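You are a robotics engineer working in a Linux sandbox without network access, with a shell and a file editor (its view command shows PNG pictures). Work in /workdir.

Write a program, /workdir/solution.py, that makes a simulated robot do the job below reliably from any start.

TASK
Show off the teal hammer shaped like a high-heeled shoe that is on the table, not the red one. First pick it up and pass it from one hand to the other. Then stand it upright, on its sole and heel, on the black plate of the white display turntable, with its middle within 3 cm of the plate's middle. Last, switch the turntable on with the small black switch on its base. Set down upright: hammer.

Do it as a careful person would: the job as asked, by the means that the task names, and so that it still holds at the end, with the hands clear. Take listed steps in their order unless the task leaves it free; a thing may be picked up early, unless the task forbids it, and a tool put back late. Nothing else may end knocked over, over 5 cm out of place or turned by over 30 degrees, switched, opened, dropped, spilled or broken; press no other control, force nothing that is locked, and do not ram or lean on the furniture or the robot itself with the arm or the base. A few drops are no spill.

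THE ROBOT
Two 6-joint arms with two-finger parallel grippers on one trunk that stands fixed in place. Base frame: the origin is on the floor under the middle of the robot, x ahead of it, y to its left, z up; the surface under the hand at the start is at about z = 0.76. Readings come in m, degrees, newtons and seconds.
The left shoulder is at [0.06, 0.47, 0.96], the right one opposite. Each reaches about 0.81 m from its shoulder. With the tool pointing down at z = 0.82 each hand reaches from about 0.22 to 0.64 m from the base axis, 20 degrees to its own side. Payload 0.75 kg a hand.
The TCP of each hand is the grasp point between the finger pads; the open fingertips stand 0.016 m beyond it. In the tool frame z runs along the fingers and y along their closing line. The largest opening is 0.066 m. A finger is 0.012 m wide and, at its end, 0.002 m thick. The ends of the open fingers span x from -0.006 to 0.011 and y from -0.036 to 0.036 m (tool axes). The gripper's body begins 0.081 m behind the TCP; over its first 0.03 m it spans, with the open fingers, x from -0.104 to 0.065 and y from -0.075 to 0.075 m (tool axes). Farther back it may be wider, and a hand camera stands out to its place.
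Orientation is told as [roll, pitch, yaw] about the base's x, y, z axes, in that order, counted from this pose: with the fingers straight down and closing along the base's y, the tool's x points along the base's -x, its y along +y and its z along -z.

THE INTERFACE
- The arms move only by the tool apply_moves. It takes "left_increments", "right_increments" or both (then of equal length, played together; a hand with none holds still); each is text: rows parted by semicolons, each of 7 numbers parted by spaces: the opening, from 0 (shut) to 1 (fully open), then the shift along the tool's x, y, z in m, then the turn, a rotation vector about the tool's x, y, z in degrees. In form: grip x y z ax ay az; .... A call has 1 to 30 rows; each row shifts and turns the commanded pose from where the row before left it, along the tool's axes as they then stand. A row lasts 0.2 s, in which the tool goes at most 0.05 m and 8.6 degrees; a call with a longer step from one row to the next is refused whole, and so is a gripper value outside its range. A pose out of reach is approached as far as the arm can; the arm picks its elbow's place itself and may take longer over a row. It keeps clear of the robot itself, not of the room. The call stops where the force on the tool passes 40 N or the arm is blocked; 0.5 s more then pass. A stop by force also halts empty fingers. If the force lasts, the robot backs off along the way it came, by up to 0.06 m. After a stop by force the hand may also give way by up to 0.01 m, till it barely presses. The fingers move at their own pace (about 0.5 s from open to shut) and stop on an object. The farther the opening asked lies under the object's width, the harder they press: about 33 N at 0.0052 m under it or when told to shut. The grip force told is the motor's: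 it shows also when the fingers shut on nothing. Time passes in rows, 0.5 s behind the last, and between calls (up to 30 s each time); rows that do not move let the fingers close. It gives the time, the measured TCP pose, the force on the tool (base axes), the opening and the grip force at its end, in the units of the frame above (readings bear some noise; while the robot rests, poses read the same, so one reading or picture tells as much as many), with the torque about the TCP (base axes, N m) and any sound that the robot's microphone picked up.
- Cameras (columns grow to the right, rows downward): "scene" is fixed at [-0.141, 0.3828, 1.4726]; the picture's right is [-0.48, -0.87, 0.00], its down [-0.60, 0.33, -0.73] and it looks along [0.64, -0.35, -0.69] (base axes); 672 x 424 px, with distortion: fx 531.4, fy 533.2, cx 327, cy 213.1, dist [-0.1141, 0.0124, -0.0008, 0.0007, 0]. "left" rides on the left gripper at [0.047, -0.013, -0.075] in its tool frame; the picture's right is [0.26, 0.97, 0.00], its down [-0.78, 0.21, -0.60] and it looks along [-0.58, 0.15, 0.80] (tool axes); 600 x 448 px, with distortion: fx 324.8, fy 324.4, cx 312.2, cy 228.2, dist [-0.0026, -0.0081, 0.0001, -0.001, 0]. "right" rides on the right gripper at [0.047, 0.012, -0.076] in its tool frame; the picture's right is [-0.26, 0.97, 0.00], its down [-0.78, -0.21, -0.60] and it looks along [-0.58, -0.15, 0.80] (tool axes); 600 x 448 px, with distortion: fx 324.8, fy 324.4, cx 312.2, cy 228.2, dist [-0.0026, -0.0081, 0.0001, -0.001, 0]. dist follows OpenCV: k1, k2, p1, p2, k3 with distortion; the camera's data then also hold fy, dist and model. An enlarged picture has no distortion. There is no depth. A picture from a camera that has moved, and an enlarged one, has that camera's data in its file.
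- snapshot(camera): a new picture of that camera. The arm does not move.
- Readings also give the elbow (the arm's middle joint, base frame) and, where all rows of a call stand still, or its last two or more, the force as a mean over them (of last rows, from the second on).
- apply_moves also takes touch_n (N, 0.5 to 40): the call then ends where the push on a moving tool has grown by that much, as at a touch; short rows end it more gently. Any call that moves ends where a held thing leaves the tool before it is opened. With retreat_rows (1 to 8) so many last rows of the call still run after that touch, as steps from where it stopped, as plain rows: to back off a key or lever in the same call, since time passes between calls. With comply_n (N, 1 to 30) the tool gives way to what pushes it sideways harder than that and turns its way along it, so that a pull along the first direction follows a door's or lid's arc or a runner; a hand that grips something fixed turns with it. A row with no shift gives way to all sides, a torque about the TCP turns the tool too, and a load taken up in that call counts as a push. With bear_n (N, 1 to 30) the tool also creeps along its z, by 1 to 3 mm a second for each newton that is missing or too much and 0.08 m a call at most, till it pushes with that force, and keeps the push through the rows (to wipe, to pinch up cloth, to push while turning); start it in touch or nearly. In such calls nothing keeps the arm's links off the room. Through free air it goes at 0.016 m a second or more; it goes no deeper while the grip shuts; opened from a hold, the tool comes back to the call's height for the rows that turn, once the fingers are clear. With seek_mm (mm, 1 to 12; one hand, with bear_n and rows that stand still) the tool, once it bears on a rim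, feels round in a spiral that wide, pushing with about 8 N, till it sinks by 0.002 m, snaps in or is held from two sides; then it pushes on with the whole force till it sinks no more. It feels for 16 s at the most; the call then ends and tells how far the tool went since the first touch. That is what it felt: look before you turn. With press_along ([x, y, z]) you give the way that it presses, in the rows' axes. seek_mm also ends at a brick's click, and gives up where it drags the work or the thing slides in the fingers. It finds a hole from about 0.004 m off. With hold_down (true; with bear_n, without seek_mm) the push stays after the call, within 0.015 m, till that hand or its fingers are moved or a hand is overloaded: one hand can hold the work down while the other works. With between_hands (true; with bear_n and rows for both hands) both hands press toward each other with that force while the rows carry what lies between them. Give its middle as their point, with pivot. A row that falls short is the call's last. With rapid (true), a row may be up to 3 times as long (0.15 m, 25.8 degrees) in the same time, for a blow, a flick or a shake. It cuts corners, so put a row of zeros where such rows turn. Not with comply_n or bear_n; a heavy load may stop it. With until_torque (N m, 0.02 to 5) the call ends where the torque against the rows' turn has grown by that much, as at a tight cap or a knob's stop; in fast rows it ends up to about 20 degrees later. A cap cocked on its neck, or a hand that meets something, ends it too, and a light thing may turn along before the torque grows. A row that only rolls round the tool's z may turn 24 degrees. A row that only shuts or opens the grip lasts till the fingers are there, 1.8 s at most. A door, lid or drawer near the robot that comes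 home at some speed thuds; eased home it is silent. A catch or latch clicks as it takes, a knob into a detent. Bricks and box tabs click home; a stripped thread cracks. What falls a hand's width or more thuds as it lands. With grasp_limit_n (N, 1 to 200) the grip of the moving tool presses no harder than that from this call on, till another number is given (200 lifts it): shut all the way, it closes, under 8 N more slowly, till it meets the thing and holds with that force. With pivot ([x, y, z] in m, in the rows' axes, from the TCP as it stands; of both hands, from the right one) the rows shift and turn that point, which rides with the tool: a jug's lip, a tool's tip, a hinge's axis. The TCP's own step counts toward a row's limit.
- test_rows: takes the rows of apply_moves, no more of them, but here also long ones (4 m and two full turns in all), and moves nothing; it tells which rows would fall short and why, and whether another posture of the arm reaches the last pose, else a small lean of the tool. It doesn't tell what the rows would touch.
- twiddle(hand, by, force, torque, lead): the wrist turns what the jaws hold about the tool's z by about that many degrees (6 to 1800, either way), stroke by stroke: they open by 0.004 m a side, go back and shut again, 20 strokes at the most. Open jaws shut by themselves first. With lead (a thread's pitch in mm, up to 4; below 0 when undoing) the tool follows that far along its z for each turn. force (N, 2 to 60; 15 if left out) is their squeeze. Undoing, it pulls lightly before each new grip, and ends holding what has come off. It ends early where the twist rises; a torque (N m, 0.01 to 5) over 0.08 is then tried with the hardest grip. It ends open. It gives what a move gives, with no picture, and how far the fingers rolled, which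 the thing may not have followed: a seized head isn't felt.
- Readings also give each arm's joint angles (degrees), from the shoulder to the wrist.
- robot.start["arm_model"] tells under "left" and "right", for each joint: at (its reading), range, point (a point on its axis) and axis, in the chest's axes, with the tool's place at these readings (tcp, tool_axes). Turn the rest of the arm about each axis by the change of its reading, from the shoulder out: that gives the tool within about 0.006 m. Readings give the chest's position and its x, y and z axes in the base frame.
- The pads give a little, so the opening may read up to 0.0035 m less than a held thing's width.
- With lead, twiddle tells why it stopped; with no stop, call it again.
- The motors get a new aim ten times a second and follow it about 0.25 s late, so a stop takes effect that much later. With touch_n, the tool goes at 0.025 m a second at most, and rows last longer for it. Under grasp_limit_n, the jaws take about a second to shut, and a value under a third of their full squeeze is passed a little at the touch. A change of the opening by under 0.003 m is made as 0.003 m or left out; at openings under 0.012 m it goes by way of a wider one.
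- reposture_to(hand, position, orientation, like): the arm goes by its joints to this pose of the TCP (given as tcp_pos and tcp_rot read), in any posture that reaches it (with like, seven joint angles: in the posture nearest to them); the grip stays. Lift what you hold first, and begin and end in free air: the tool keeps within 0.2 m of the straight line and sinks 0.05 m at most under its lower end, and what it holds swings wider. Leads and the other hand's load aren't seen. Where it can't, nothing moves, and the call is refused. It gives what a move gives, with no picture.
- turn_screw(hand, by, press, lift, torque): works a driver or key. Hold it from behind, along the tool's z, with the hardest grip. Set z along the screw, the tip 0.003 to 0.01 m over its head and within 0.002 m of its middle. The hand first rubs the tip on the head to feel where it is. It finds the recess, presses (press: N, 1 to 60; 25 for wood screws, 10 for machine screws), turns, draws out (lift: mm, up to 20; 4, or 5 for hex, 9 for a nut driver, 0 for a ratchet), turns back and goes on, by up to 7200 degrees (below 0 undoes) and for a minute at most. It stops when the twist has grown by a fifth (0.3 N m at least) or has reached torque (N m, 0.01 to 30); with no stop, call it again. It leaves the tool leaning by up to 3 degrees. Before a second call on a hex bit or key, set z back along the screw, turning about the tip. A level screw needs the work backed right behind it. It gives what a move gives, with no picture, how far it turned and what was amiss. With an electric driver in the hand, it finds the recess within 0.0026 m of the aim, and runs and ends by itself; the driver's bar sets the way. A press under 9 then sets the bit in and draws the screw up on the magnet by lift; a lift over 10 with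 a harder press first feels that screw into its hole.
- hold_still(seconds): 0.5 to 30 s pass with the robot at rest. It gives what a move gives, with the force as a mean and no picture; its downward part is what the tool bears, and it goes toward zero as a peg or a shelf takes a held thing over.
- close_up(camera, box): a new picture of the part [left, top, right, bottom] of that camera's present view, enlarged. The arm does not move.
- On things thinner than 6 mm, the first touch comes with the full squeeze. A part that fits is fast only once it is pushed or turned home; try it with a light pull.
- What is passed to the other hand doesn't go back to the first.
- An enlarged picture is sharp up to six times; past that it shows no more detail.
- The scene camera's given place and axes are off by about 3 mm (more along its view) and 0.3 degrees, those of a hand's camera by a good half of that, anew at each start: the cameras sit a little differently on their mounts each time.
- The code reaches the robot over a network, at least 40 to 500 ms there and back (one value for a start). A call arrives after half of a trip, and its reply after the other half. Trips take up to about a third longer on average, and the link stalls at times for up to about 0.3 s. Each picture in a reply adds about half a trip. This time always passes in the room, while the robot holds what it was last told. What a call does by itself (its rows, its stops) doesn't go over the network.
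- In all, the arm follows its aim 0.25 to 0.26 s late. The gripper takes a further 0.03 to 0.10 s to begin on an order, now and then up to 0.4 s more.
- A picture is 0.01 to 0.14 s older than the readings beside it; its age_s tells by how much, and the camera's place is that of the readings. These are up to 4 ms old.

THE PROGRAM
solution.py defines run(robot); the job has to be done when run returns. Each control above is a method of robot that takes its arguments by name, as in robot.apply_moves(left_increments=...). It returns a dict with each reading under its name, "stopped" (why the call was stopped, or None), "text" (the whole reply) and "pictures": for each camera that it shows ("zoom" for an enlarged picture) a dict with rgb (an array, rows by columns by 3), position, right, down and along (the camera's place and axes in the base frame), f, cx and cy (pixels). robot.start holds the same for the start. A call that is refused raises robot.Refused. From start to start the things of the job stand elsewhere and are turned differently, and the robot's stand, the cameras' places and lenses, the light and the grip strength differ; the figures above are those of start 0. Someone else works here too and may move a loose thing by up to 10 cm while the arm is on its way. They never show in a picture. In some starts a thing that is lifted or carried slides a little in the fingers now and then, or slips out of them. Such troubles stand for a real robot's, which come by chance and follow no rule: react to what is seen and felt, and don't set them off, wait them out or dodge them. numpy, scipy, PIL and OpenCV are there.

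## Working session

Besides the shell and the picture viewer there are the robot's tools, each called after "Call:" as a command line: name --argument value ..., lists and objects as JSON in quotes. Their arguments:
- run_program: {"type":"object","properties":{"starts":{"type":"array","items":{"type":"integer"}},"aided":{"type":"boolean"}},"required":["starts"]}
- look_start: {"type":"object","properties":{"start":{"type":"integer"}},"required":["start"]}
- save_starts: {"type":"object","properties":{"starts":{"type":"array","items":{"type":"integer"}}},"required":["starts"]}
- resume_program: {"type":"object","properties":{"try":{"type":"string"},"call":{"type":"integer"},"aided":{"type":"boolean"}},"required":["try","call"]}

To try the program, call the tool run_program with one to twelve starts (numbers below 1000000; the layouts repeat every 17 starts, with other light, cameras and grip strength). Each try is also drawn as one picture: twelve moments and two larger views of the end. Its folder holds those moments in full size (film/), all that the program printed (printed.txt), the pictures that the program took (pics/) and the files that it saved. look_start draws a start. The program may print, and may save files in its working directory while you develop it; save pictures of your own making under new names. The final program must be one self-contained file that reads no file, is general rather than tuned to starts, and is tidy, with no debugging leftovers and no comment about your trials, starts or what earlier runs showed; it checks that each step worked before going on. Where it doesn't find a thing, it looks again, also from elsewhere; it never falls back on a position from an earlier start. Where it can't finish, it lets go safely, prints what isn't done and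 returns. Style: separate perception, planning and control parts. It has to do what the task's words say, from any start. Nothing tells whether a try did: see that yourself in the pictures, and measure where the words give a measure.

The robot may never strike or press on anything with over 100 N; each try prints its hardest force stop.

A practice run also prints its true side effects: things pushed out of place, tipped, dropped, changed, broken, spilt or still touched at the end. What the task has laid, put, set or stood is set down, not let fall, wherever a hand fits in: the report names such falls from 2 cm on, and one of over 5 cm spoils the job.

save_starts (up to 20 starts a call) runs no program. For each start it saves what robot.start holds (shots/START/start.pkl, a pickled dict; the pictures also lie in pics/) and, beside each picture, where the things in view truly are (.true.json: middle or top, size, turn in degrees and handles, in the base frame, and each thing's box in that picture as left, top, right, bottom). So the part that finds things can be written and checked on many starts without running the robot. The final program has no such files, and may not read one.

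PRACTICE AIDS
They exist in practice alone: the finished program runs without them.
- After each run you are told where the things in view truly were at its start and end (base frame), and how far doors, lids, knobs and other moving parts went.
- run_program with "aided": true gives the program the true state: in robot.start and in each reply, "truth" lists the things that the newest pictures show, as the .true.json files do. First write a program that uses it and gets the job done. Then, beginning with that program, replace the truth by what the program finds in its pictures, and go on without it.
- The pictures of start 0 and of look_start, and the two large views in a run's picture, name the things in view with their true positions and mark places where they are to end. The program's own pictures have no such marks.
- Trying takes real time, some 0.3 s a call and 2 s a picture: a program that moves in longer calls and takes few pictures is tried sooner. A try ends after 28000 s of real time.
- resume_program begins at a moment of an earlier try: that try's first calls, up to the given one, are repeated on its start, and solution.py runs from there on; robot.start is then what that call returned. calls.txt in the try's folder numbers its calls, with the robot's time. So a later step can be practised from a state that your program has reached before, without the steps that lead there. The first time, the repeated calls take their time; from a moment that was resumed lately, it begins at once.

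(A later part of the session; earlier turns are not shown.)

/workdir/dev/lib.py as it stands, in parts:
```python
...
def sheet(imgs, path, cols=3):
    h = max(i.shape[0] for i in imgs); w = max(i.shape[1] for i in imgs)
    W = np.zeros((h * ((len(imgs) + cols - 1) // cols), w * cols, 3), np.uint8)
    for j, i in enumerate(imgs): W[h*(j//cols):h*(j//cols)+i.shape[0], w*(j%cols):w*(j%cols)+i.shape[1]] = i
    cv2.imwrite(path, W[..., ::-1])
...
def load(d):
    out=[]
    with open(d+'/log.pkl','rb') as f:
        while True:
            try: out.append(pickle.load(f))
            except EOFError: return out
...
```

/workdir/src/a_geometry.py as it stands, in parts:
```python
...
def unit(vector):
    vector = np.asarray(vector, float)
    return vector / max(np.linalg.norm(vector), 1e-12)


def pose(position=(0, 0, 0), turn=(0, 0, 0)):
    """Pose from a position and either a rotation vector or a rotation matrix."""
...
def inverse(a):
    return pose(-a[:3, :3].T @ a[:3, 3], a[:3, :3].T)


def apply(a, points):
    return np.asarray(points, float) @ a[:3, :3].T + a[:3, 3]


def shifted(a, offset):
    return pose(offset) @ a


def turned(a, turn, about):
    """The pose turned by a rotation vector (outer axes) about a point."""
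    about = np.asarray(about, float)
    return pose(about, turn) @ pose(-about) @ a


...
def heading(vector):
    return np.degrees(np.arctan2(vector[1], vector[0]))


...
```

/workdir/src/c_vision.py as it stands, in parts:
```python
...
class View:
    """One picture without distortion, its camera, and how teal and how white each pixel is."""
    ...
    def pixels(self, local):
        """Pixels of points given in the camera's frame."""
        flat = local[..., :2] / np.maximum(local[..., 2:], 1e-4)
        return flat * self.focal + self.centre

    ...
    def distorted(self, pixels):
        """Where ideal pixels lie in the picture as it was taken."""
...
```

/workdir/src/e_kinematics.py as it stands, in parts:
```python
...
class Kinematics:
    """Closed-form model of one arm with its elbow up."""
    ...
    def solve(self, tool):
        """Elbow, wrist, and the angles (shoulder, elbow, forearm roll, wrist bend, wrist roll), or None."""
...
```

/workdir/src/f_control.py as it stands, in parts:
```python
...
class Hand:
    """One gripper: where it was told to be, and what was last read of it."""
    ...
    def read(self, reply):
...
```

```bash
cd /workdir; d=$(ls -d runs/* | tail -1); cat $d/sum.txt; head -2 $d/notes.txt
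```

```text
-0.034 0.051 -30 0 open 0.0248 0.0248 24.1 lift 0.059 tilt 0 2 0 dcentre [-0.008  0.003  0.044] hand [-0.   0.2 -0.2] None
-0.028 0.045 -30 0 open 0.0248 0.0248 23.8 lift 0.062 tilt 0 2 0 dcentre [-0.006  0.004  0.041] hand [-0.2 -0.2  0.2] None
-0.04 0.056 -30 0 open 0.0284 0.0284 24.2 lift 0.071 tilt 1 2 2 dcentre [-0.002  0.001  0.05 ] hand [-0.5 -1.2 -0.1] None
-0.046 0.06 -30 0 open 0.0281 0.0281 23.9 lift 0.071 tilt 0 1 1 dcentre [-0.002  0.001  0.05 ] hand [-0.5 -1.2 -0.1] None
-0.034 0.051 -30 0.006 open 0.0244 0.0244 24.5 lift 0.073 tilt 0 1 2 dcentre [-0.001  0.001  0.052] hand [-0.6 -1.8 -0.1] None
-0.034 0.051 -30 0.012 open 0.0234 0.0234 24.1 lift 0.068 tilt 1 2 1 dcentre [-0.002  0.001  0.046] hand [-0.4 -0.9 -0.1] None
-0.034 0.051 -30 0.02 open 0.0215 0.0215 23.4 lift 0.06 tilt 0 2 0 dcentre [-0.008  0.003  0.039] hand [-0.1 -0.1  0. ] None
-0.066 0.068 38 0 open 0.0314 0.0314 23.9 lift 0.064 tilt 0 1 1 dcentre [-0.004  0.002  0.048] hand [-0.  -0.7 -0.8] None
-0.066 0.068 38 0.006 open 0.031 0.0307 24.1 lift 0.063 tilt 1 1 2 dcentre [-0.005  0.001  0.045] hand [-0.  -0.8 -0.9] None
-0.066 0.068 38 0.012 open 0.0297 0.0297 24.2 lift 0.064 tilt 0 1 1 dcentre [-0.006  0.     0.046] hand [-0.2 -0.8 -0.9] None
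-0.066 0.068 38 0.018 open 0.0274 0.0274 24.3 lift 0.064 tilt 0 1 1 dcentre [-0.002  0.     0.046] hand [ 0.3 -0.9 -0.7] None
-0.07 0.062 38 0.006 open 0.0281 0.0281 24.2 lift 0.064 tilt 0 1 1 dcentre [-0.003  0.001  0.047] hand [-0.  -0.6 -0.8] None
-0.06 0.067 38 0.003 open 0.0304 0.0304 23.9 lift 0.063 tilt 0 1 2 dcentre [-0.007  0.001  0.045] hand [-0.2 -0.6 -1. ] None
-0.066 0.068 25 0.008 open 0.0284 0.0284 23.8 lift 0.062 tilt 0 1 1 dcentre [-0.004  0.002  0.045] hand [-0.  -0.1  0.3] None
calib left [0.0022 0.0052 0.0001] 0.6073446327683616
calib right [-0.0023 -0.0023  0.002 ] 0.6024464831804281
```

```bash
cd /workdir; cat > dev/lag.py <<'EOF'
import sys; sys.path.insert(0,'/workdir/dev')
from lib import *
def series(d, side):
    log=load(d); st=log[0][3]; K=Kinematics(st,side); h=Hand.__new__(Hand); h.side=side; h.read(st); C=h.pose.copy()
    def q(T):
        r=K.solve(T)
        return None if r is None else np.r_[heading(r[1]-K.shoulder), r[2]]
    prev=q(C); out=[]
    for tag,n,a,r in log[1:]:
        if n!='apply_moves' or side+'_increments' not in a: continue
        for row in a[side+'_increments'].split(';'):
            v=[float(x) for x in row.split()]; C=C@pose(v[1:4],v[4:])
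        h.read(r)
        if r['stopped']: C=h.pose.copy(); continue
        qc,qm=q(C),q(h.pose)
        if qc is None or qm is None: continue
        out.append((qm-prev,qc-qm,h.opening)); prev=qm
    return out
for d,s in [('runs/008_start8','left'),('runs/007_start3','left'),('runs/006_start8','right'),('runs/005_start0','right'),('runs/005_start0','left')]:
    o=series(d,s); mv=np.array([x[0] for x in o]); lag=np.array([x[1] for x in o]); op=np.array([x[2] for x in o])
    print(d,s,len(o))
    for held in (0,1):
      if ((op<0.05)==held).sum()<3: continue
      for sg in (1,-1):
        row=[]
        for j in range(6):
            m=(sg*mv[:,j]>0.4)&((op<0.05)==held)
            row.append('%5.2f/%.2f'%(np.median(lag[m,j]),1.48*np.median(abs(lag[m,j]-np.median(lag[m,j])))) if m.sum() else '    -     ')
        print('  held',held,sg,' '.join(row))
EOF
python3 dev/lag.py
cat > dev/box.py <<'EOF'
import sys; sys.path.insert(0,'/workdir/dev')
from lib import *
def boxes(op):
    b=[(-28,35,-75,75,-111,-81),(35,65,-25,25,-95,-66),(-104,-28,-24,24,-135,-81),(-28,30,-32,32,-225,-111)]
    for x0,x1,t,z0,z1 in [(-4,11,6.5,4,16),(-7,14,12,-10,4),(-10,17,19,-25,-10),(-18,25,28,-50,-25),(-25,30,35,-81,-50)]:
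        for s in (1,-1): b.append((x0,x1,s*op*500,s*(op*500+t),z0,z1))
    return np.array(b).reshape(-1,3,2)/1000
def over(v,T,op,k=1.5):
    im=cv2.resize(np.clip(v.rgb*1.5,0,255).astype(np.uint8),None,fx=k,fy=k)
    for b in boxes(op):
        c=np.array([[b[0,i],b[1,j],b[2,l]] for i in (0,1) for j in (0,1) for l in (0,1)])
        p=(v.distorted(v.pixels(apply(inverse(v.pose)@T,c)))*k).astype(np.int32)
        cv2.polylines(im,[cv2.convexHull(p)],True,(255,255,0),1,cv2.LINE_AA)
    return im
log=load('runs/006_start8'); h=Hand.__new__(Hand); h.side='left'; ims=[]
for tag,n,a,r in log:
    h.read(r)
    if n=='close_up': ims.append(over(View(r['pictures']['zoom']),turned(shifted(h.pose,(0,0.004,0)),(0.2,0,-4.7),h.pose[:3,3]),h.opening))
sheet([ims[0][:,150:750],ims[1][:,:800]],'dev/o.png',2)
# platform and table edges
def tri(obs):
    A=np.zeros((3,3));b=np.zeros(3)
    for i,uv in obs:
        p=pickle.load(open(f'shots/{i}/start.pkl','rb'))['pictures']['scene']; v=View(p)
        K=np.array([[v.focal[0],0,v.centre[0]],[0,v.focal[1],v.centre[1]],[0,0,1]])
        d=unit(v.pose[:3,:3]@np.r_[cv2.undistortPoints(np.array([[uv]],float),K,v.distortion)[0,0],1]); M=np.eye(3)-np.outer(d,d);A+=M;b+=M@v.pose[:3,3]
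        if len(obs)==1: return v.pose[:3,3]+d*(0.76-v.pose[2,3])/d[2]
    return np.linalg.solve(A,b)
print('platform corner',tri([(1,(1166-672,109)),(3,(558,646-424)),(7,(1297-672,1056-848)),(9,(561,180))]))
print('table edges',tri([(3,(300,648-424))]),tri([(3,(100,770-424))]),tri([(4,(759-672,523-424))]),tri([(4,(673-672,609-424))]))
EOF
python3 dev/box.py
```

```text
runs/008_start8 left 195
  held 0 1  0.05/0.12  0.60/0.21  0.63/0.31  1.83/1.94  0.32/0.37 -0.02/1.36
  held 0 -1 -0.15/0.25 -1.57/0.35 -0.51/0.21  0.08/2.05 -0.40/0.29 -0.76/0.66
  held 1 1  0.11/0.19  0.41/0.17  0.42/0.26  1.91/2.89  0.40/0.34 -0.15/2.14
  held 1 -1 -0.30/0.00 -1.88/0.58 -0.60/0.29 -0.81/1.92 -0.54/0.35 -1.09/1.57
runs/007_start3 left 179
  held 0 1  0.39/0.35  0.63/0.38  0.35/0.58 -5.54/3.94  0.28/0.64  0.24/0.89
  held 0 -1  0.04/0.40 -1.50/0.45 -0.83/0.63 -1.33/1.84 -0.43/0.33  5.16/5.36
  held 1 1     -       0.38/0.74  0.38/0.28 -5.00/2.12  0.01/0.76  0.45/1.88
  held 1 -1  0.28/0.00 -2.01/0.68 -0.56/0.30 -7.96/0.06 -0.56/0.38 -0.05/0.59
runs/006_start8 right 8
  held 0 1  0.22/0.02  1.07/0.19  0.17/0.00 -0.11/0.12  0.21/0.01  0.39/0.21
  held 0 -1  0.02/0.09 -0.67/0.00 -0.57/0.30 -0.36/0.18  0.03/0.25  0.30/0.15
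runs/005_start0 right 4
  held 0 1  0.37/0.00  0.99/0.28  0.32/0.61     -          -       2.11/2.78
  held 0 -1 -0.07/0.07 -1.28/0.00 -0.89/0.00 -0.19/0.35 -0.30/0.10 -0.15/0.22
runs/005_start0 left 6
  held 0 1  0.11/0.03  0.33/0.28  0.38/0.48  0.29/0.13  0.43/0.54  0.47/0.14
  held 0 -1 -0.28/0.00 -1.73/0.07 -0.35/0.10 -0.55/0.21 -0.84/0.18 -0.37/0.10
platform corner [0.1653 0.6079 0.8293]
table edges [0.25   0.1365 0.76  ] [ 0.6089 -0.0779  0.76  ] [ 0.2292 -0.7234  0.76  ] [ 0.5832 -0.6719  0.76  ]
```

View /workdir/dev/o.png

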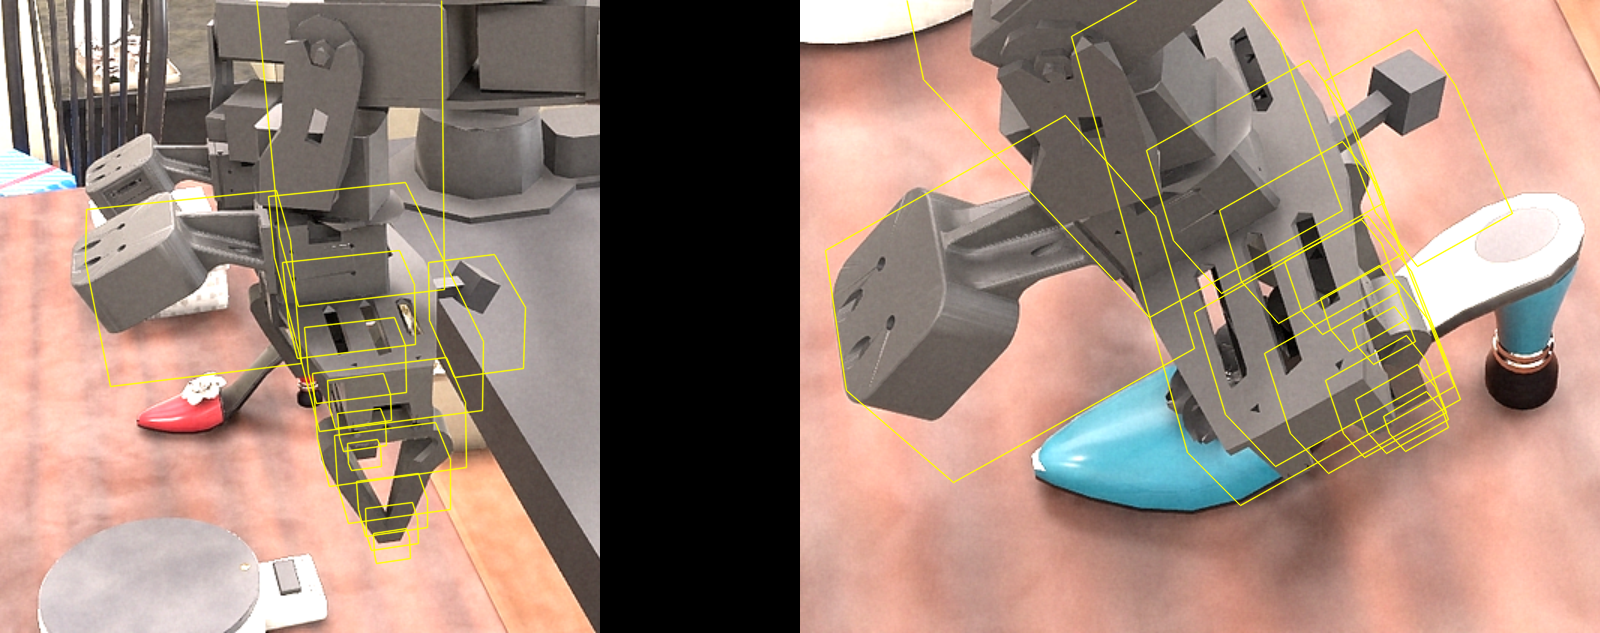

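```bash
cd /workdir && ls -la . src dev runs && cat src/a_geometry.py src/b_mesh.py
```

```text
.:
total 60
drwxr-xr-x  8 agent agent  4096 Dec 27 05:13 .
drwxr-xr-x 22 root  root   4096 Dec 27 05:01 ..
drwxr-xr-x  2 agent agent  4096 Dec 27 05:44 dev
drwxr-xr-x  2 agent agent  4096 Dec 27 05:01 pics
drwxr-xr-x 15 agent agent  4096 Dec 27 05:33 runs
drwxr-xr-x 19 agent agent  4096 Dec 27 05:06 shots
-rw-r--r--  1 agent agent 26369 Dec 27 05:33 solution.py
drwxr-xr-x  2 agent agent  4096 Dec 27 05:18 src
drwxr-xr-x  3 agent agent  4096 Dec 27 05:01 start0

dev:
total 17172
drwxr-xr-x 2 agent agent    4096 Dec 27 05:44 .
drwxr-xr-x 8 agent agent    4096 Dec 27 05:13 ..
-rw-r--r-- 1 agent agent    1291 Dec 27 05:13 P.pkl
-rw-r--r-- 1 agent agent    1220 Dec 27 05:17 a1.py
-rw-r--r-- 1 agent agent    1878 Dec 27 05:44 box.py
-rw-r--r-- 1 agent agent     300 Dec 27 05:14 build.py
-rw-r--r-- 1 agent agent    1265 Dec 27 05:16 e1.py
-rw-r--r-- 1 agent agent    1680 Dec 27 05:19 e2.py
-rw-r--r-- 1 agent agent    2027 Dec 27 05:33 e3.py
-rw-r--r-- 1 agent agent 1076434 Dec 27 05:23 fit.png
-rw-r--r-- 1 agent agent    2260 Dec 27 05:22 fitfinger.py
-rw-r--r-- 1 agent agent    4289 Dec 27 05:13 fitshoe.py
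-rw-r--r-- 1 agent agent    2538 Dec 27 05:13 fittt.py
-rw-r--r-- 1 agent agent    1357 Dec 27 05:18 k1.py
-rw-r--r-- 1 agent agent    1426 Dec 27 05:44 lag.py
-rw-r--r-- 1 agent agent 2954060 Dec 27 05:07 left.png
-rw-r--r-- 1 agent agent    1644 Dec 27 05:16 lib.py
-rw-r--r-- 1 agent agent    3438 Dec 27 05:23 logtail.py
-rw-r--r-- 1 agent agent 1325818 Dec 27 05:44 o.png
-rw-r--r-- 1 agent agent 1205855 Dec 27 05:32 o2.png
-rw-r--r-- 1 agent agent 1017576 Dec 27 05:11 s8.png
-rw-r--r-- 1 agent agent 3685420 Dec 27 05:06 scenes0.png
-rw-r--r-- 1 agent agent 3171491 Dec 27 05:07 scenes1.png
-rw-r--r-- 1 agent agent    1252 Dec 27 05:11 tri.py
-rw-r--r-- 1 agent agent 3057141 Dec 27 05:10 z.png

runs:
total 60
drwxr-xr-x 15 agent agent 4096 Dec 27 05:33 .
drwxr-xr-x  8 agent agent 4096 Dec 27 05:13 ..
drwxr-xr-x  4 agent agent 4096 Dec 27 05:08 002_start8
drwxr-xr-x  4 agent agent 4096 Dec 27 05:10 003_start0
drwxr-xr-x  4 agent agent 4096 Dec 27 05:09 003_start10
drwxr-xr-x  4 agent agent 4096 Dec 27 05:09 003_start15
drwxr-xr-x  4 agent agent 4096 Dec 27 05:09 003_start16
drwxr-xr-x  4 agent agent 4096 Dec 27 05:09 003_start6
drwxr-xr-x  4 agent agent 4096 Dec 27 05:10 003_start8
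drwxr-xr-x  4 agent agent 4096 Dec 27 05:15 004_start0
drwxr-xr-x  4 agent agent 4096 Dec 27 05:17 005_start0
drwxr-xr-x  4 agent agent 4096 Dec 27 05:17 005_start8
drwxr-xr-x  4 agent agent 4096 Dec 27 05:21 006_start8
drwxr-xr-x  4 agent agent 4096 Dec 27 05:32 007_start3
drwxr-xr-x  4 agent agent 4096 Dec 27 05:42 008_start8

src:
total 40
drwxr-xr-x 2 agent agent  4096 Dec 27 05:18 .
drwxr-xr-x 8 agent agent  4096 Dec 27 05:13 ..
-rw-r--r-- 1 agent agent  1998 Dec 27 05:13 a_geometry.py
-rw-r--r-- 1 agent agent  5005 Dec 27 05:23 b_mesh.py
-rw-r--r-- 1 agent agent 10039 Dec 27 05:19 c_vision.py
-rw-r--r-- 1 agent agent  1754 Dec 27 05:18 e_kinematics.py
-rw-r--r-- 1 agent agent  2108 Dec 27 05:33 f_control.py
"""Pass the teal shoe hammer from hand to hand, stand it on the turntable and switch that on."""
from dataclasses import dataclass

import cv2
import numpy as np
from scipy.spatial.transform import Rotation

# ======================================================================================
# Geometry: poses are 4 x 4 matrices, angles are degrees unless said otherwise
# ======================================================================================

UP = np.array([0.0, 0.0, 1.0])


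def unit(vector):
    vector = np.asarray(vector, float)
    return vector / max(np.linalg.norm(vector), 1e-12)


def pose(position=(0, 0, 0), turn=(0, 0, 0)):
    """Pose from a position and either a rotation vector or a rotation matrix."""
    turn = np.asarray(turn, float)
    result = np.eye(4)
    result[:3, :3] = turn if turn.ndim == 2 else Rotation.from_rotvec(turn, degrees=True).as_matrix()
    result[:3, 3] = position
    return result


def inverse(a):
    return pose(-a[:3, :3].T @ a[:3, 3], a[:3, :3].T)


def apply(a, points):
    return np.asarray(points, float) @ a[:3, :3].T + a[:3, 3]


def shifted(a, offset):
    return pose(offset) @ a


def turned(a, turn, about):
    """The pose turned by a rotation vector (outer axes) about a point."""
    about = np.asarray(about, float)
    return pose(about, turn) @ pose(-about) @ a


def turn_between(a, b):
    """Rotation vector (outer axes) that takes the orientation of a to that of b."""
    return Rotation.from_matrix(b[:3, :3] @ a[:3, :3].T).as_rotvec(degrees=True)


def difference(a, b):
    """Distance and angle between two poses."""
    return np.linalg.norm(b[:3, 3] - a[:3, 3]), np.linalg.norm(turn_between(a, b))


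def blend(a, b, share):
    return shifted(turned(a, share * turn_between(a, b), a[:3, 3]), share * (b[:3, 3] - a[:3, 3]))


def heading(vector):
    return np.degrees(np.arctan2(vector[1], vector[0]))


def angle_between(u, v):
    return np.degrees(np.arccos(np.clip(unit(u) @ unit(v), -1, 1)))


# ======================================================================================
# Shapes of the things and of the hand
# ======================================================================================

NOTHING, DARK, WHITE, TEAL, OTHER = range(5)


class Mesh:
    """Triangles with a colour class each, and the edges between them."""

    def __init__(self, *parts):
        vertices, faces, colours = [], [], []
        for part_vertices, part_faces, part_colours in parts:
            faces.append(part_faces + sum(map(len, vertices)))
            vertices.append(part_vertices)
            colours.append(part_colours)
        self.vertices, self.faces, self.colours = map(np.concatenate, (vertices, faces, colours))
        beside = {}
        for number, face in enumerate(self.faces.tolist()):
            for ends in zip(face, face[1:] + face[:1]):
                beside.setdefault(tuple(sorted(ends)), []).append(number)
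        self.edges = np.array(list(beside))
        self.edge_faces = np.array([(both[0], both[-1]) for both in beside.values()])


def loft(rings, colours, closed=True):
    """Skin over a row of rings of points; colours broadcast over (band, side)."""
    rings = np.asarray(rings, float)
    count, size = rings.shape[:2]
    sides = size if closed else size - 1
    band, side = np.mgrid[:count - 1, :sides]
    a, b = band * size + side, band * size + (side + 1) % size
    faces = np.stack([a, b, b + size, a, b + size, a + size], -1).reshape(-1, 3)
    return rings.reshape(-1, 3), faces, np.broadcast_to(colours, a.shape).repeat(2)


def lathe(profile, colours, sides, place=np.eye(4), stretch=1.0):
    """Body of revolution about z from rows of (radius, height)."""
    angles = np.arange(sides) * 2 * np.pi / sides
    rings = [[(stretch * r * np.cos(t), r * np.sin(t), z) for t in angles] for r, z in profile]
    return loft(apply(place, rings), np.reshape(colours, (-1, 1)))


def block(low, high, colour, place=np.eye(4)):
    low, high = np.array(low), np.array(high)
    middle = (low + high) / 2
    rim = [(low[0], low[1]), (high[0], low[1]), (high[0], high[1]), (low[0], high[1])]
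    rings = [[(*middle[:2], low[2])] * 4, [(*xy, low[2]) for xy in rim],
             [(*xy, high[2]) for xy in rim], [(*middle[:2], high[2])] * 4]
    return loft(apply(place, rings), colour)


def shoe_mesh():
    """The hammer in mm: x towards the toe, z up, the origin on the ground under its middle."""
    x, half, top = np.array([
        (-84.1, 4.0, 75.7), (-80.4, 9.9, 75.7), (-71.3, 14.6, 73.0), (-61.8, 15.2, 70.2), (-52.0, 14.7, 66.3),
        (-42.4, 13.7, 60.7), (-30.9, 12.1, 50.9), (-20.0, 13.2, 39.5), (-9.8, 14.5, 29.0), (0.6, 16.1, 19.9),
        (11.5, 20.4, 12.1), (19.8, 22.0, 7.6), (30.8, 22.9, 5.4), (42.0, 22.6, 5.4), (53.0, 19.2, 5.7),
        (64.2, 14.5, 6.5), (75.8, 8.9, 8.2), (84.0, 2.3, 11.8)]).T / 1000
    slope = np.arctan(np.gradient(top, x))
    under_x, under_z = x + 0.0055 * np.sin(slope), top - 0.0055 * np.cos(slope)
    sole = loft([[(a, w, b), (a, -w, b), (c, -w, d), (c, w, d)]
                 for a, w, b, c, d in zip(x, half, top, under_x, under_z)], [WHITE, DARK, DARK, DARK])
    arcs = np.array([(12, 25.8), (20, 25.1), (31, 24.2), (42, 22.3), (53, 18.9), (64, 14.2), (75, 8.4),
                     (81.4, 2.3)]) / 1000
    toe = loft([[(a, (np.interp(a, x, half) + 0.0004) * np.cos(t), np.interp(a, x, top) + 0.0001 + h * np.sin(t))
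                 for t in np.linspace(0, np.pi, 9)] for a, h in arcs], TEAL, closed=False)
    heel = lathe(np.array([(0, 0), (10.5, 0), (11, 12), (9, 15), (7.2, 22), (7.9, 35), (11.3, 50), (13.5, 67)]) / 1000,
                 [DARK, DARK, DARK, OTHER, TEAL, TEAL, TEAL], 12, pose((-0.0692, 0, 0)))
    flower = lathe([(0, -0.004), (0.021, 0), (0, 0.003)], OTHER, 10, pose((0.024, 0, 0.033), (0, 10, 0)))
    label = lathe([(0.009, 0), (0, 0.0002)], DARK, 16, pose((-0.0644, 0, 0.0737), (0, 14.7, 0)), stretch=1.5)
    return Mesh(sole, toe, heel, flower, label)


def turntable_mesh(rocked=10):
    """The turntable: x towards the switch, z up, the origin on the ground under the plate's middle."""
    base = lathe([(0.078, 0), (0.078, 0.031), (0, 0.031)], WHITE, 32)
    plate = lathe([(0.0755, 0.032), (0.0755, 0.041), (0, 0.041)], DARK, 32)
    tab = block((0.07, -0.0272, 0.0005), (0.1178, 0.0272, 0.018), WHITE)
    rocker = block((-0.0076, -0.0145, 0), (0.0076, 0.0145, 0.005), DARK, pose((0.095, 0, 0.021), (rocked, 0, 0)))
    return Mesh(base, plate, tab, rocker)


def finger_mesh(opening, colour):
    """The ends of both fingers in the tool's frame."""
    rings = np.array([[(3.5, 0.8, 16.2)] * 4,
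                      [(-1.5, 0, 16.2), (8.4, 0, 16.2), (8.4, 1.5, 16.2), (-1.5, 1.5, 16.2)],
                      [(-9.5, 0, -25), (16.9, 0, -25), (16.9, 18.6, -25), (-9.5, 18.6, -25)]]) / 1000
    return Mesh(*(loft((rings + [0, opening / 2 + 0.0002, 0]) * [1, side, 1], colour) for side in (1, -1)))


SHOE, TURNTABLE = shoe_mesh(), turntable_mesh()
```

```bash
cd /workdir && cat src/c_vision.py src/e_kinematics.py src/f_control.py
```

```text
# ======================================================================================
# Perception
# ======================================================================================

class View:
    """One picture without distortion, its camera, and how teal and how white each pixel is."""

    def __init__(self, picture):
        self.focal = np.array([picture["f"], picture.get("fy", picture["f"])], float)
        self.centre = np.array([picture["cx"], picture["cy"]], float)
        axes = np.column_stack([picture["right"], picture["down"], picture["along"]])
        self.pose = pose(picture["position"], Rotation.from_matrix(axes).as_matrix())
        self.rgb = np.ascontiguousarray(picture["rgb"], np.uint8)
        self.size = np.array(self.rgb.shape[1::-1])
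        self.distortion = np.array(picture.get("dist", np.zeros(5)), float)
        smooth = cv2.GaussianBlur(self.rgb.astype(np.float32), (0, 0), 0.7)
        red, green, blue = np.moveaxis(smooth, -1, 0)
        cool = np.minimum(green, blue) - red - np.maximum(0, blue - 1.35 * green)
        self.teal = np.clip(3.0 * cool / (green + 25), 0, 1)
        self.white = smooth.min(-1) / 160

    def pixels(self, local):
        """Pixels of points given in the camera's frame."""
        flat = local[..., :2] / np.maximum(local[..., 2:], 1e-4)
        return flat * self.focal + self.centre

    def rays(self, pixels):
        flat = (np.asarray(pixels, float) - self.centre) / self.focal
        return np.concatenate([flat, np.ones_like(flat[..., :1])], -1)

    def distorted(self, pixels):
        """Where ideal pixels lie in the picture as it was taken."""
        x, y = np.moveaxis((pixels - self.centre) / self.focal, -1, 0)
        k1, k2, p1, p2, k3 = self.distortion
        r2 = x * x + y * y
        gain = 1 + r2 * (k1 + r2 * (k2 + r2 * k3))
        bent = np.stack([x * gain + 2 * p1 * x * y + p2 * (r2 + 2 * x * x),
                         y * gain + 2 * p2 * x * y + p1 * (r2 + 2 * y * y)], -1)
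        return np.where(r2[..., None] < 2.0, bent * self.focal + self.centre, -99.0)

    def contains(self, pixels, margin=2):
        real = self.distorted(pixels)
        return np.all((real >= margin) & (real < self.size - 1 - margin), -1)

    def sample(self, channel, pixels):
        real = self.distorted(pixels).astype(np.float32).reshape(len(pixels), -1, 2)
        values = cv2.remap(channel, real, None, cv2.INTER_LINEAR, borderMode=cv2.BORDER_REPLICATE)
        return values.reshape(pixels.shape[:-1])


def cast(triangles, colours, rays):
    """Colour class and depth of the nearest triangle (camera frame) along each ray."""
    a, b, c = triangles.transpose(1, 0, 2)
    planes = np.stack([np.cross(b, c), np.cross(c, a), np.cross(a, b)])
    volume = np.sum(a * planes[0], -1)
    real = np.abs(volume) > 1e-13
    planes = (planes[:, real] / volume[real, None]).astype(np.float32)
    u, v, w = (rays.astype(np.float32) @ plane.T for plane in planes)
    nearness = np.where((u >= 0) & (v >= 0) & (w >= 0), u + v + w, 0)
    best = nearness.argmax(1)
    nearest = nearness[np.arange(len(rays)), best]
    return np.where(nearest > 0, colours[real][best], NOTHING), 1 / np.maximum(nearest, 1e-6)


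@dataclass
class Outline:
    """Points on the visible borders of a thing's teal and white faces."""
    points: np.ndarray      # in the thing's frame
    normals: np.ndarray     # in the picture, pointing out of the coloured face
    teal: np.ndarray        # whether the face is teal rather than white
    edges: np.ndarray
    shares: np.ndarray


def outline(mesh, in_camera, view, count=260):
    local = apply(in_camera, mesh.vertices)
    triangles = local[mesh.faces]
    facing = np.sum(triangles[:, 0] * np.cross(triangles[:, 1], triangles[:, 2]), -1) > 0
    first, second = mesh.edge_faces.T
    border = (first == second) | (facing[first] != facing[second]) | (mesh.colours[first] != mesh.colours[second])
    edges = mesh.edges[border & (local[mesh.edges, 2].min(1) > 0.01)]
    ends = view.pixels(local[edges])
    along = ends[:, 1] - ends[:, 0]
    lengths = np.linalg.norm(along, axis=1)
    reach = np.cumsum(np.minimum(lengths, 200) * view.contains(ends, -100).any(1))
    if not len(reach) or reach[-1] < 1:
        return None
    marks = (np.arange(2 * count) + 0.5) * reach[-1] / (2 * count)
    which = np.searchsorted(reach, marks)
    shares = 1 - ((reach[which] - marks) / np.minimum(lengths[which], 200))[:, None]
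    points = mesh.vertices[edges[which, 0]] * (1 - shares) + mesh.vertices[edges[which, 1]] * shares
    seen = apply(in_camera, points)
    pixels = view.pixels(seen)
    normals = along[which, ::-1] * [1, -1] / lengths[which, None]
    (ahead, ahead_depth), (behind, behind_depth) = (
        cast(triangles, mesh.colours, view.rays(pixels + side * 0.3 * normals)) for side in (1, -1))
    teal = (ahead == TEAL) | (behind == TEAL)
    wanted = np.where(teal, TEAL, WHITE)
    good = (ahead == wanted) != (behind == wanted)
    good &= (np.minimum(ahead_depth, behind_depth) > seen[:, 2] - 0.002) & (ahead != OTHER) & (behind != OTHER)
    good &= view.contains(pixels, 3)
    normals = np.where((ahead == wanted)[:, None], -normals, normals)
    return Outline(points[good], normals[good], teal[good], edges[which][good], shares[good])


def find_borders(view, pixels, line, reach):
    """For each outline point: how far along its normal the picture's border lies, and how sharp it is."""
    step = max(0.5, reach / 12)
    offsets = np.arange(-18, 19) * step
    path = pixels[:, None] + offsets[None, :, None] * line.normals[:, None]
    profile = np.where(line.teal[:, None], view.sample(view.teal, path), view.sample(view.white, path))
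    drop = (profile[:, :-4] + profile[:, 1:-3] - profile[:, 3:-1] - profile[:, 4:]) / 2
    offsets = offsets[2:-2]
    best = np.argmax((np.minimum(drop, 0.6) + 0.1 * drop) * np.exp(-0.5 * (offsets / (1.2 * reach)) ** 2), 1)
    rows = np.arange(len(pixels))
    for _ in range(3):
        best = np.clip(best, 1, len(offsets) - 2)
        best = best + np.argmax(drop[rows[:, None], best[:, None] + [-1, 0, 1]], 1) - 1
    best = np.clip(best, 1, len(offsets) - 2)
    before, peak, after = (drop[rows, best + k] for k in (-1, 0, 1))
    between = np.clip(0.5 * (before - after) / np.minimum(before - 2 * peak + after, -1e-6), -1, 1)
    return offsets[best] + between * step, peak


@dataclass
class Fit:
    """Where a thing was seen, and how well its outline met the picture."""
    pose: np.ndarray
    match: float            # share of the outline that lies on a border in the picture
    spread: float           # uncertainty of the position in m


def align(mesh, guess, views, shift=0.03, turn=15.0, reaches=(12, 9, 6, 4, 3, 2.5, 2.5)):
    """Move a thing's pose till its outline lies on the borders in the views.

    shift (m) and turn tell how far the guess may be off along and about the base's axes.
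    """
    middle = (mesh.vertices.min(0) + mesh.vertices.max(0)) / 2
    scale = np.concatenate([np.broadcast_to(shift, 3), np.broadcast_to(turn, 3)])
    current, match, normal_matrix = guess, 0.0, np.eye(6)
    for reach in reaches:
        pivot = apply(current, middle)
        slopes, gaps, sharp = [np.zeros((0, 6))], [np.zeros(0)], [np.zeros(0)]
        for view in views:
            to_camera = inverse(view.pose)
            line = outline(mesh, to_camera @ current, view)
            if line is None or not len(line.points):
                continue
            points = apply(current, line.points)
            local = apply(to_camera, points)
            gap, sharpness = find_borders(view, view.pixels(local), line, reach)
            flat = line.normals * view.focal / local[:, 2:]
            push = np.column_stack([flat, -np.sum(flat * local[:, :2], 1) / local[:, 2]]) @ view.pose[:3, :3].T
            slopes.append(np.hstack([push, np.radians(np.cross(points - pivot, push))]) * scale)
            gaps.append(gap)
            sharp.append(sharpness)
        slopes, gaps, sharp = map(np.concatenate, (slopes, gaps, sharp))
        if len(gaps) < 15:
            return Fit(guess, 0.0, np.inf)
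        drift = np.concatenate([pivot - apply(guess, middle), turn_between(guess, current)]) / scale
        step = np.zeros(6)
        for tolerance in reach * np.array([1.0, 0.6, 0.4, 0.3]):
            weights = np.clip(sharp / 0.15 - 0.5, 0, 1) / (1 + ((gaps - slopes @ step) / tolerance) ** 2) ** 2
            weighted = slopes.T * weights / (2.0 * reach) ** 2 * 4
            normal_matrix = weighted @ slopes + np.eye(6)
            step = np.linalg.solve(normal_matrix, weighted @ gaps - drift)
        match = np.mean((sharp > 0.1) & (np.abs(gaps - slopes @ step) < 0.7 * reach))
        current = shifted(turned(current, (step * scale)[3:], pivot), (step * scale)[:3])
    variance = np.diag(np.linalg.inv(normal_matrix)) * scale ** 2
    return Fit(current, match, np.sqrt(variance[:3].sum()))


def slide(mesh, guess, view, radius):
    """Slide the guess across the picture to where its outline has the most contrast."""
    in_camera = inverse(view.pose) @ guess
    line = outline(mesh, in_camera, view, 70)
    if line is None or len(line.points) < 12:
        return 0.0, guess
    local = apply(in_camera, line.points)
    step = max(1.5, radius / 12)
    grid = np.mgrid[-radius:radius + 0.1:step, -radius:radius + 0.1:step].reshape(2, -1).T
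    pixels = view.distorted(view.pixels(local))
    contrast = 0
    for side in (1, -1):
        column, row = np.moveaxis((pixels - side * max(2.0, step) * line.normals)[:, None] + grid + 0.5, -1, 0).astype(int)
        column, row = np.clip(column, 0, view.size[0] - 1), np.clip(row, 0, view.size[1] - 1)
        contrast = contrast + side * np.where(line.teal[:, None], view.teal[row, column], view.white[row, column])
    scores = np.clip(contrast, -0.4, 0.4).mean(0) / 0.4
    best = scores.argmax()
    offset = view.pose[:3, :2] @ (grid[best] / view.focal) * np.median(local[:, 2])
    return scores[best], shifted(guess, offset)


# ======================================================================================
# Planning
# ======================================================================================

class Kinematics:
    """Closed-form model of one arm with its elbow up."""

    def __init__(self, start, side):
        model = start["arm_model"][side]
        points = np.array(model["point"]) @ np.array(start["chest axes"]) + start["chest position"]
        self.shoulder = points[1]
        self.upper = np.linalg.norm(points[3] - points[1])
        self.fore = np.linalg.norm(points[5] - points[3])
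        self.hand = np.linalg.norm(np.array(model["tcp"]) - model["point"][5])

    def solve(self, tool):
        """Elbow, wrist, and the angles (shoulder, elbow, forearm roll, wrist bend, wrist roll), or None."""
        wrist = tool[:3, 3] - self.hand * tool[:3, 2]
        reach = wrist - self.shoulder
        span = np.linalg.norm(reach)
        if not 0.1 < span < self.upper + self.fore:
            return None
        out = unit(reach * [1, 1, 0])
        side = np.cross(UP, out)
        lean = np.arctan2(reach @ out, reach[2]) - np.arccos(
            (self.upper ** 2 + span ** 2 - self.fore ** 2) / (2 * self.upper * span))
        elbow = self.shoulder + self.upper * (np.sin(lean) * out + np.cos(lean) * UP)
        fore = unit(wrist - elbow)
        local = np.array([np.cross(side, fore), side, fore]) @ tool[:3, :3]
        roll, bend, twist = np.degrees([np.arctan2(local[1, 2], local[0, 2]), np.arccos(np.clip(local[2, 2], -1, 1)),
                                        np.arctan2(local[2, 1], -local[2, 0])])
        return elbow, wrist, np.array([np.degrees(lean), angle_between(elbow - self.shoulder, fore), roll, bend, twist])


# ======================================================================================
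# Control
# ======================================================================================

POINTING_DOWN = np.diag([-1.0, 1.0, -1.0])


class Hand:
    """One gripper: where it was told to be, and what was last read of it."""

    def __init__(self, robot, side):
        self.robot, self.side = robot, side
        self.read(robot.start)
        self.command = self.pose.copy()
        self.grip = 1.0

    def read(self, reply):
        if f"{self.side}_tcp_pos" not in reply:
            return
        axes = Rotation.from_euler("xyz", reply[f"{self.side}_tcp_rot"], degrees=True).as_matrix() @ POINTING_DOWN
        self.pose = pose(reply[f"{self.side}_tcp_pos"], axes)
        self.opening = reply[f"{self.side}_opening"]
        self.force = np.array(reply[f"{self.side}_wrist_force"])
        self.joints = np.array(reply[f"{self.side}_joint angles"])

    def rows(self, goal, step=0.035, turn=7.0):
        distance, angle = difference(self.command, goal)
        count = int(max(1, np.ceil(distance / step), np.ceil(angle / turn)))
        stops = [blend(self.command, goal, k / count) for k in range(count + 1)]
        steps = [inverse(a) @ b for a, b in zip(stops, stops[1:])]
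        return [[self.grip, *s[:3, 3], *turn_between(np.eye(4), s)] for s in steps]

    def go(self, goal, step=0.035, turn=7.0, **options):
        rows = self.rows(goal, step, turn)
        for first in range(0, len(rows), 30):
            text = "; ".join(" ".join(f"{v:.5f}" for v in row) for row in rows[first:first + 30])
            reply = self.robot.apply_moves(**{f"{self.side}_increments": text}, **options)
        self.read(reply)
        self.command = self.pose.copy() if reply["stopped"] else goal
        return reply


def tool_pose(position, azimuth=0.0, tilt=0.0, roll=0.0):
    """The tool pointing down, then tilted so that it points towards the azimuth."""
    axes = Rotation.from_euler("ZYZ", [azimuth, -tilt, roll], degrees=True).as_matrix() @ POINTING_DOWN
    return pose(position, axes)
```

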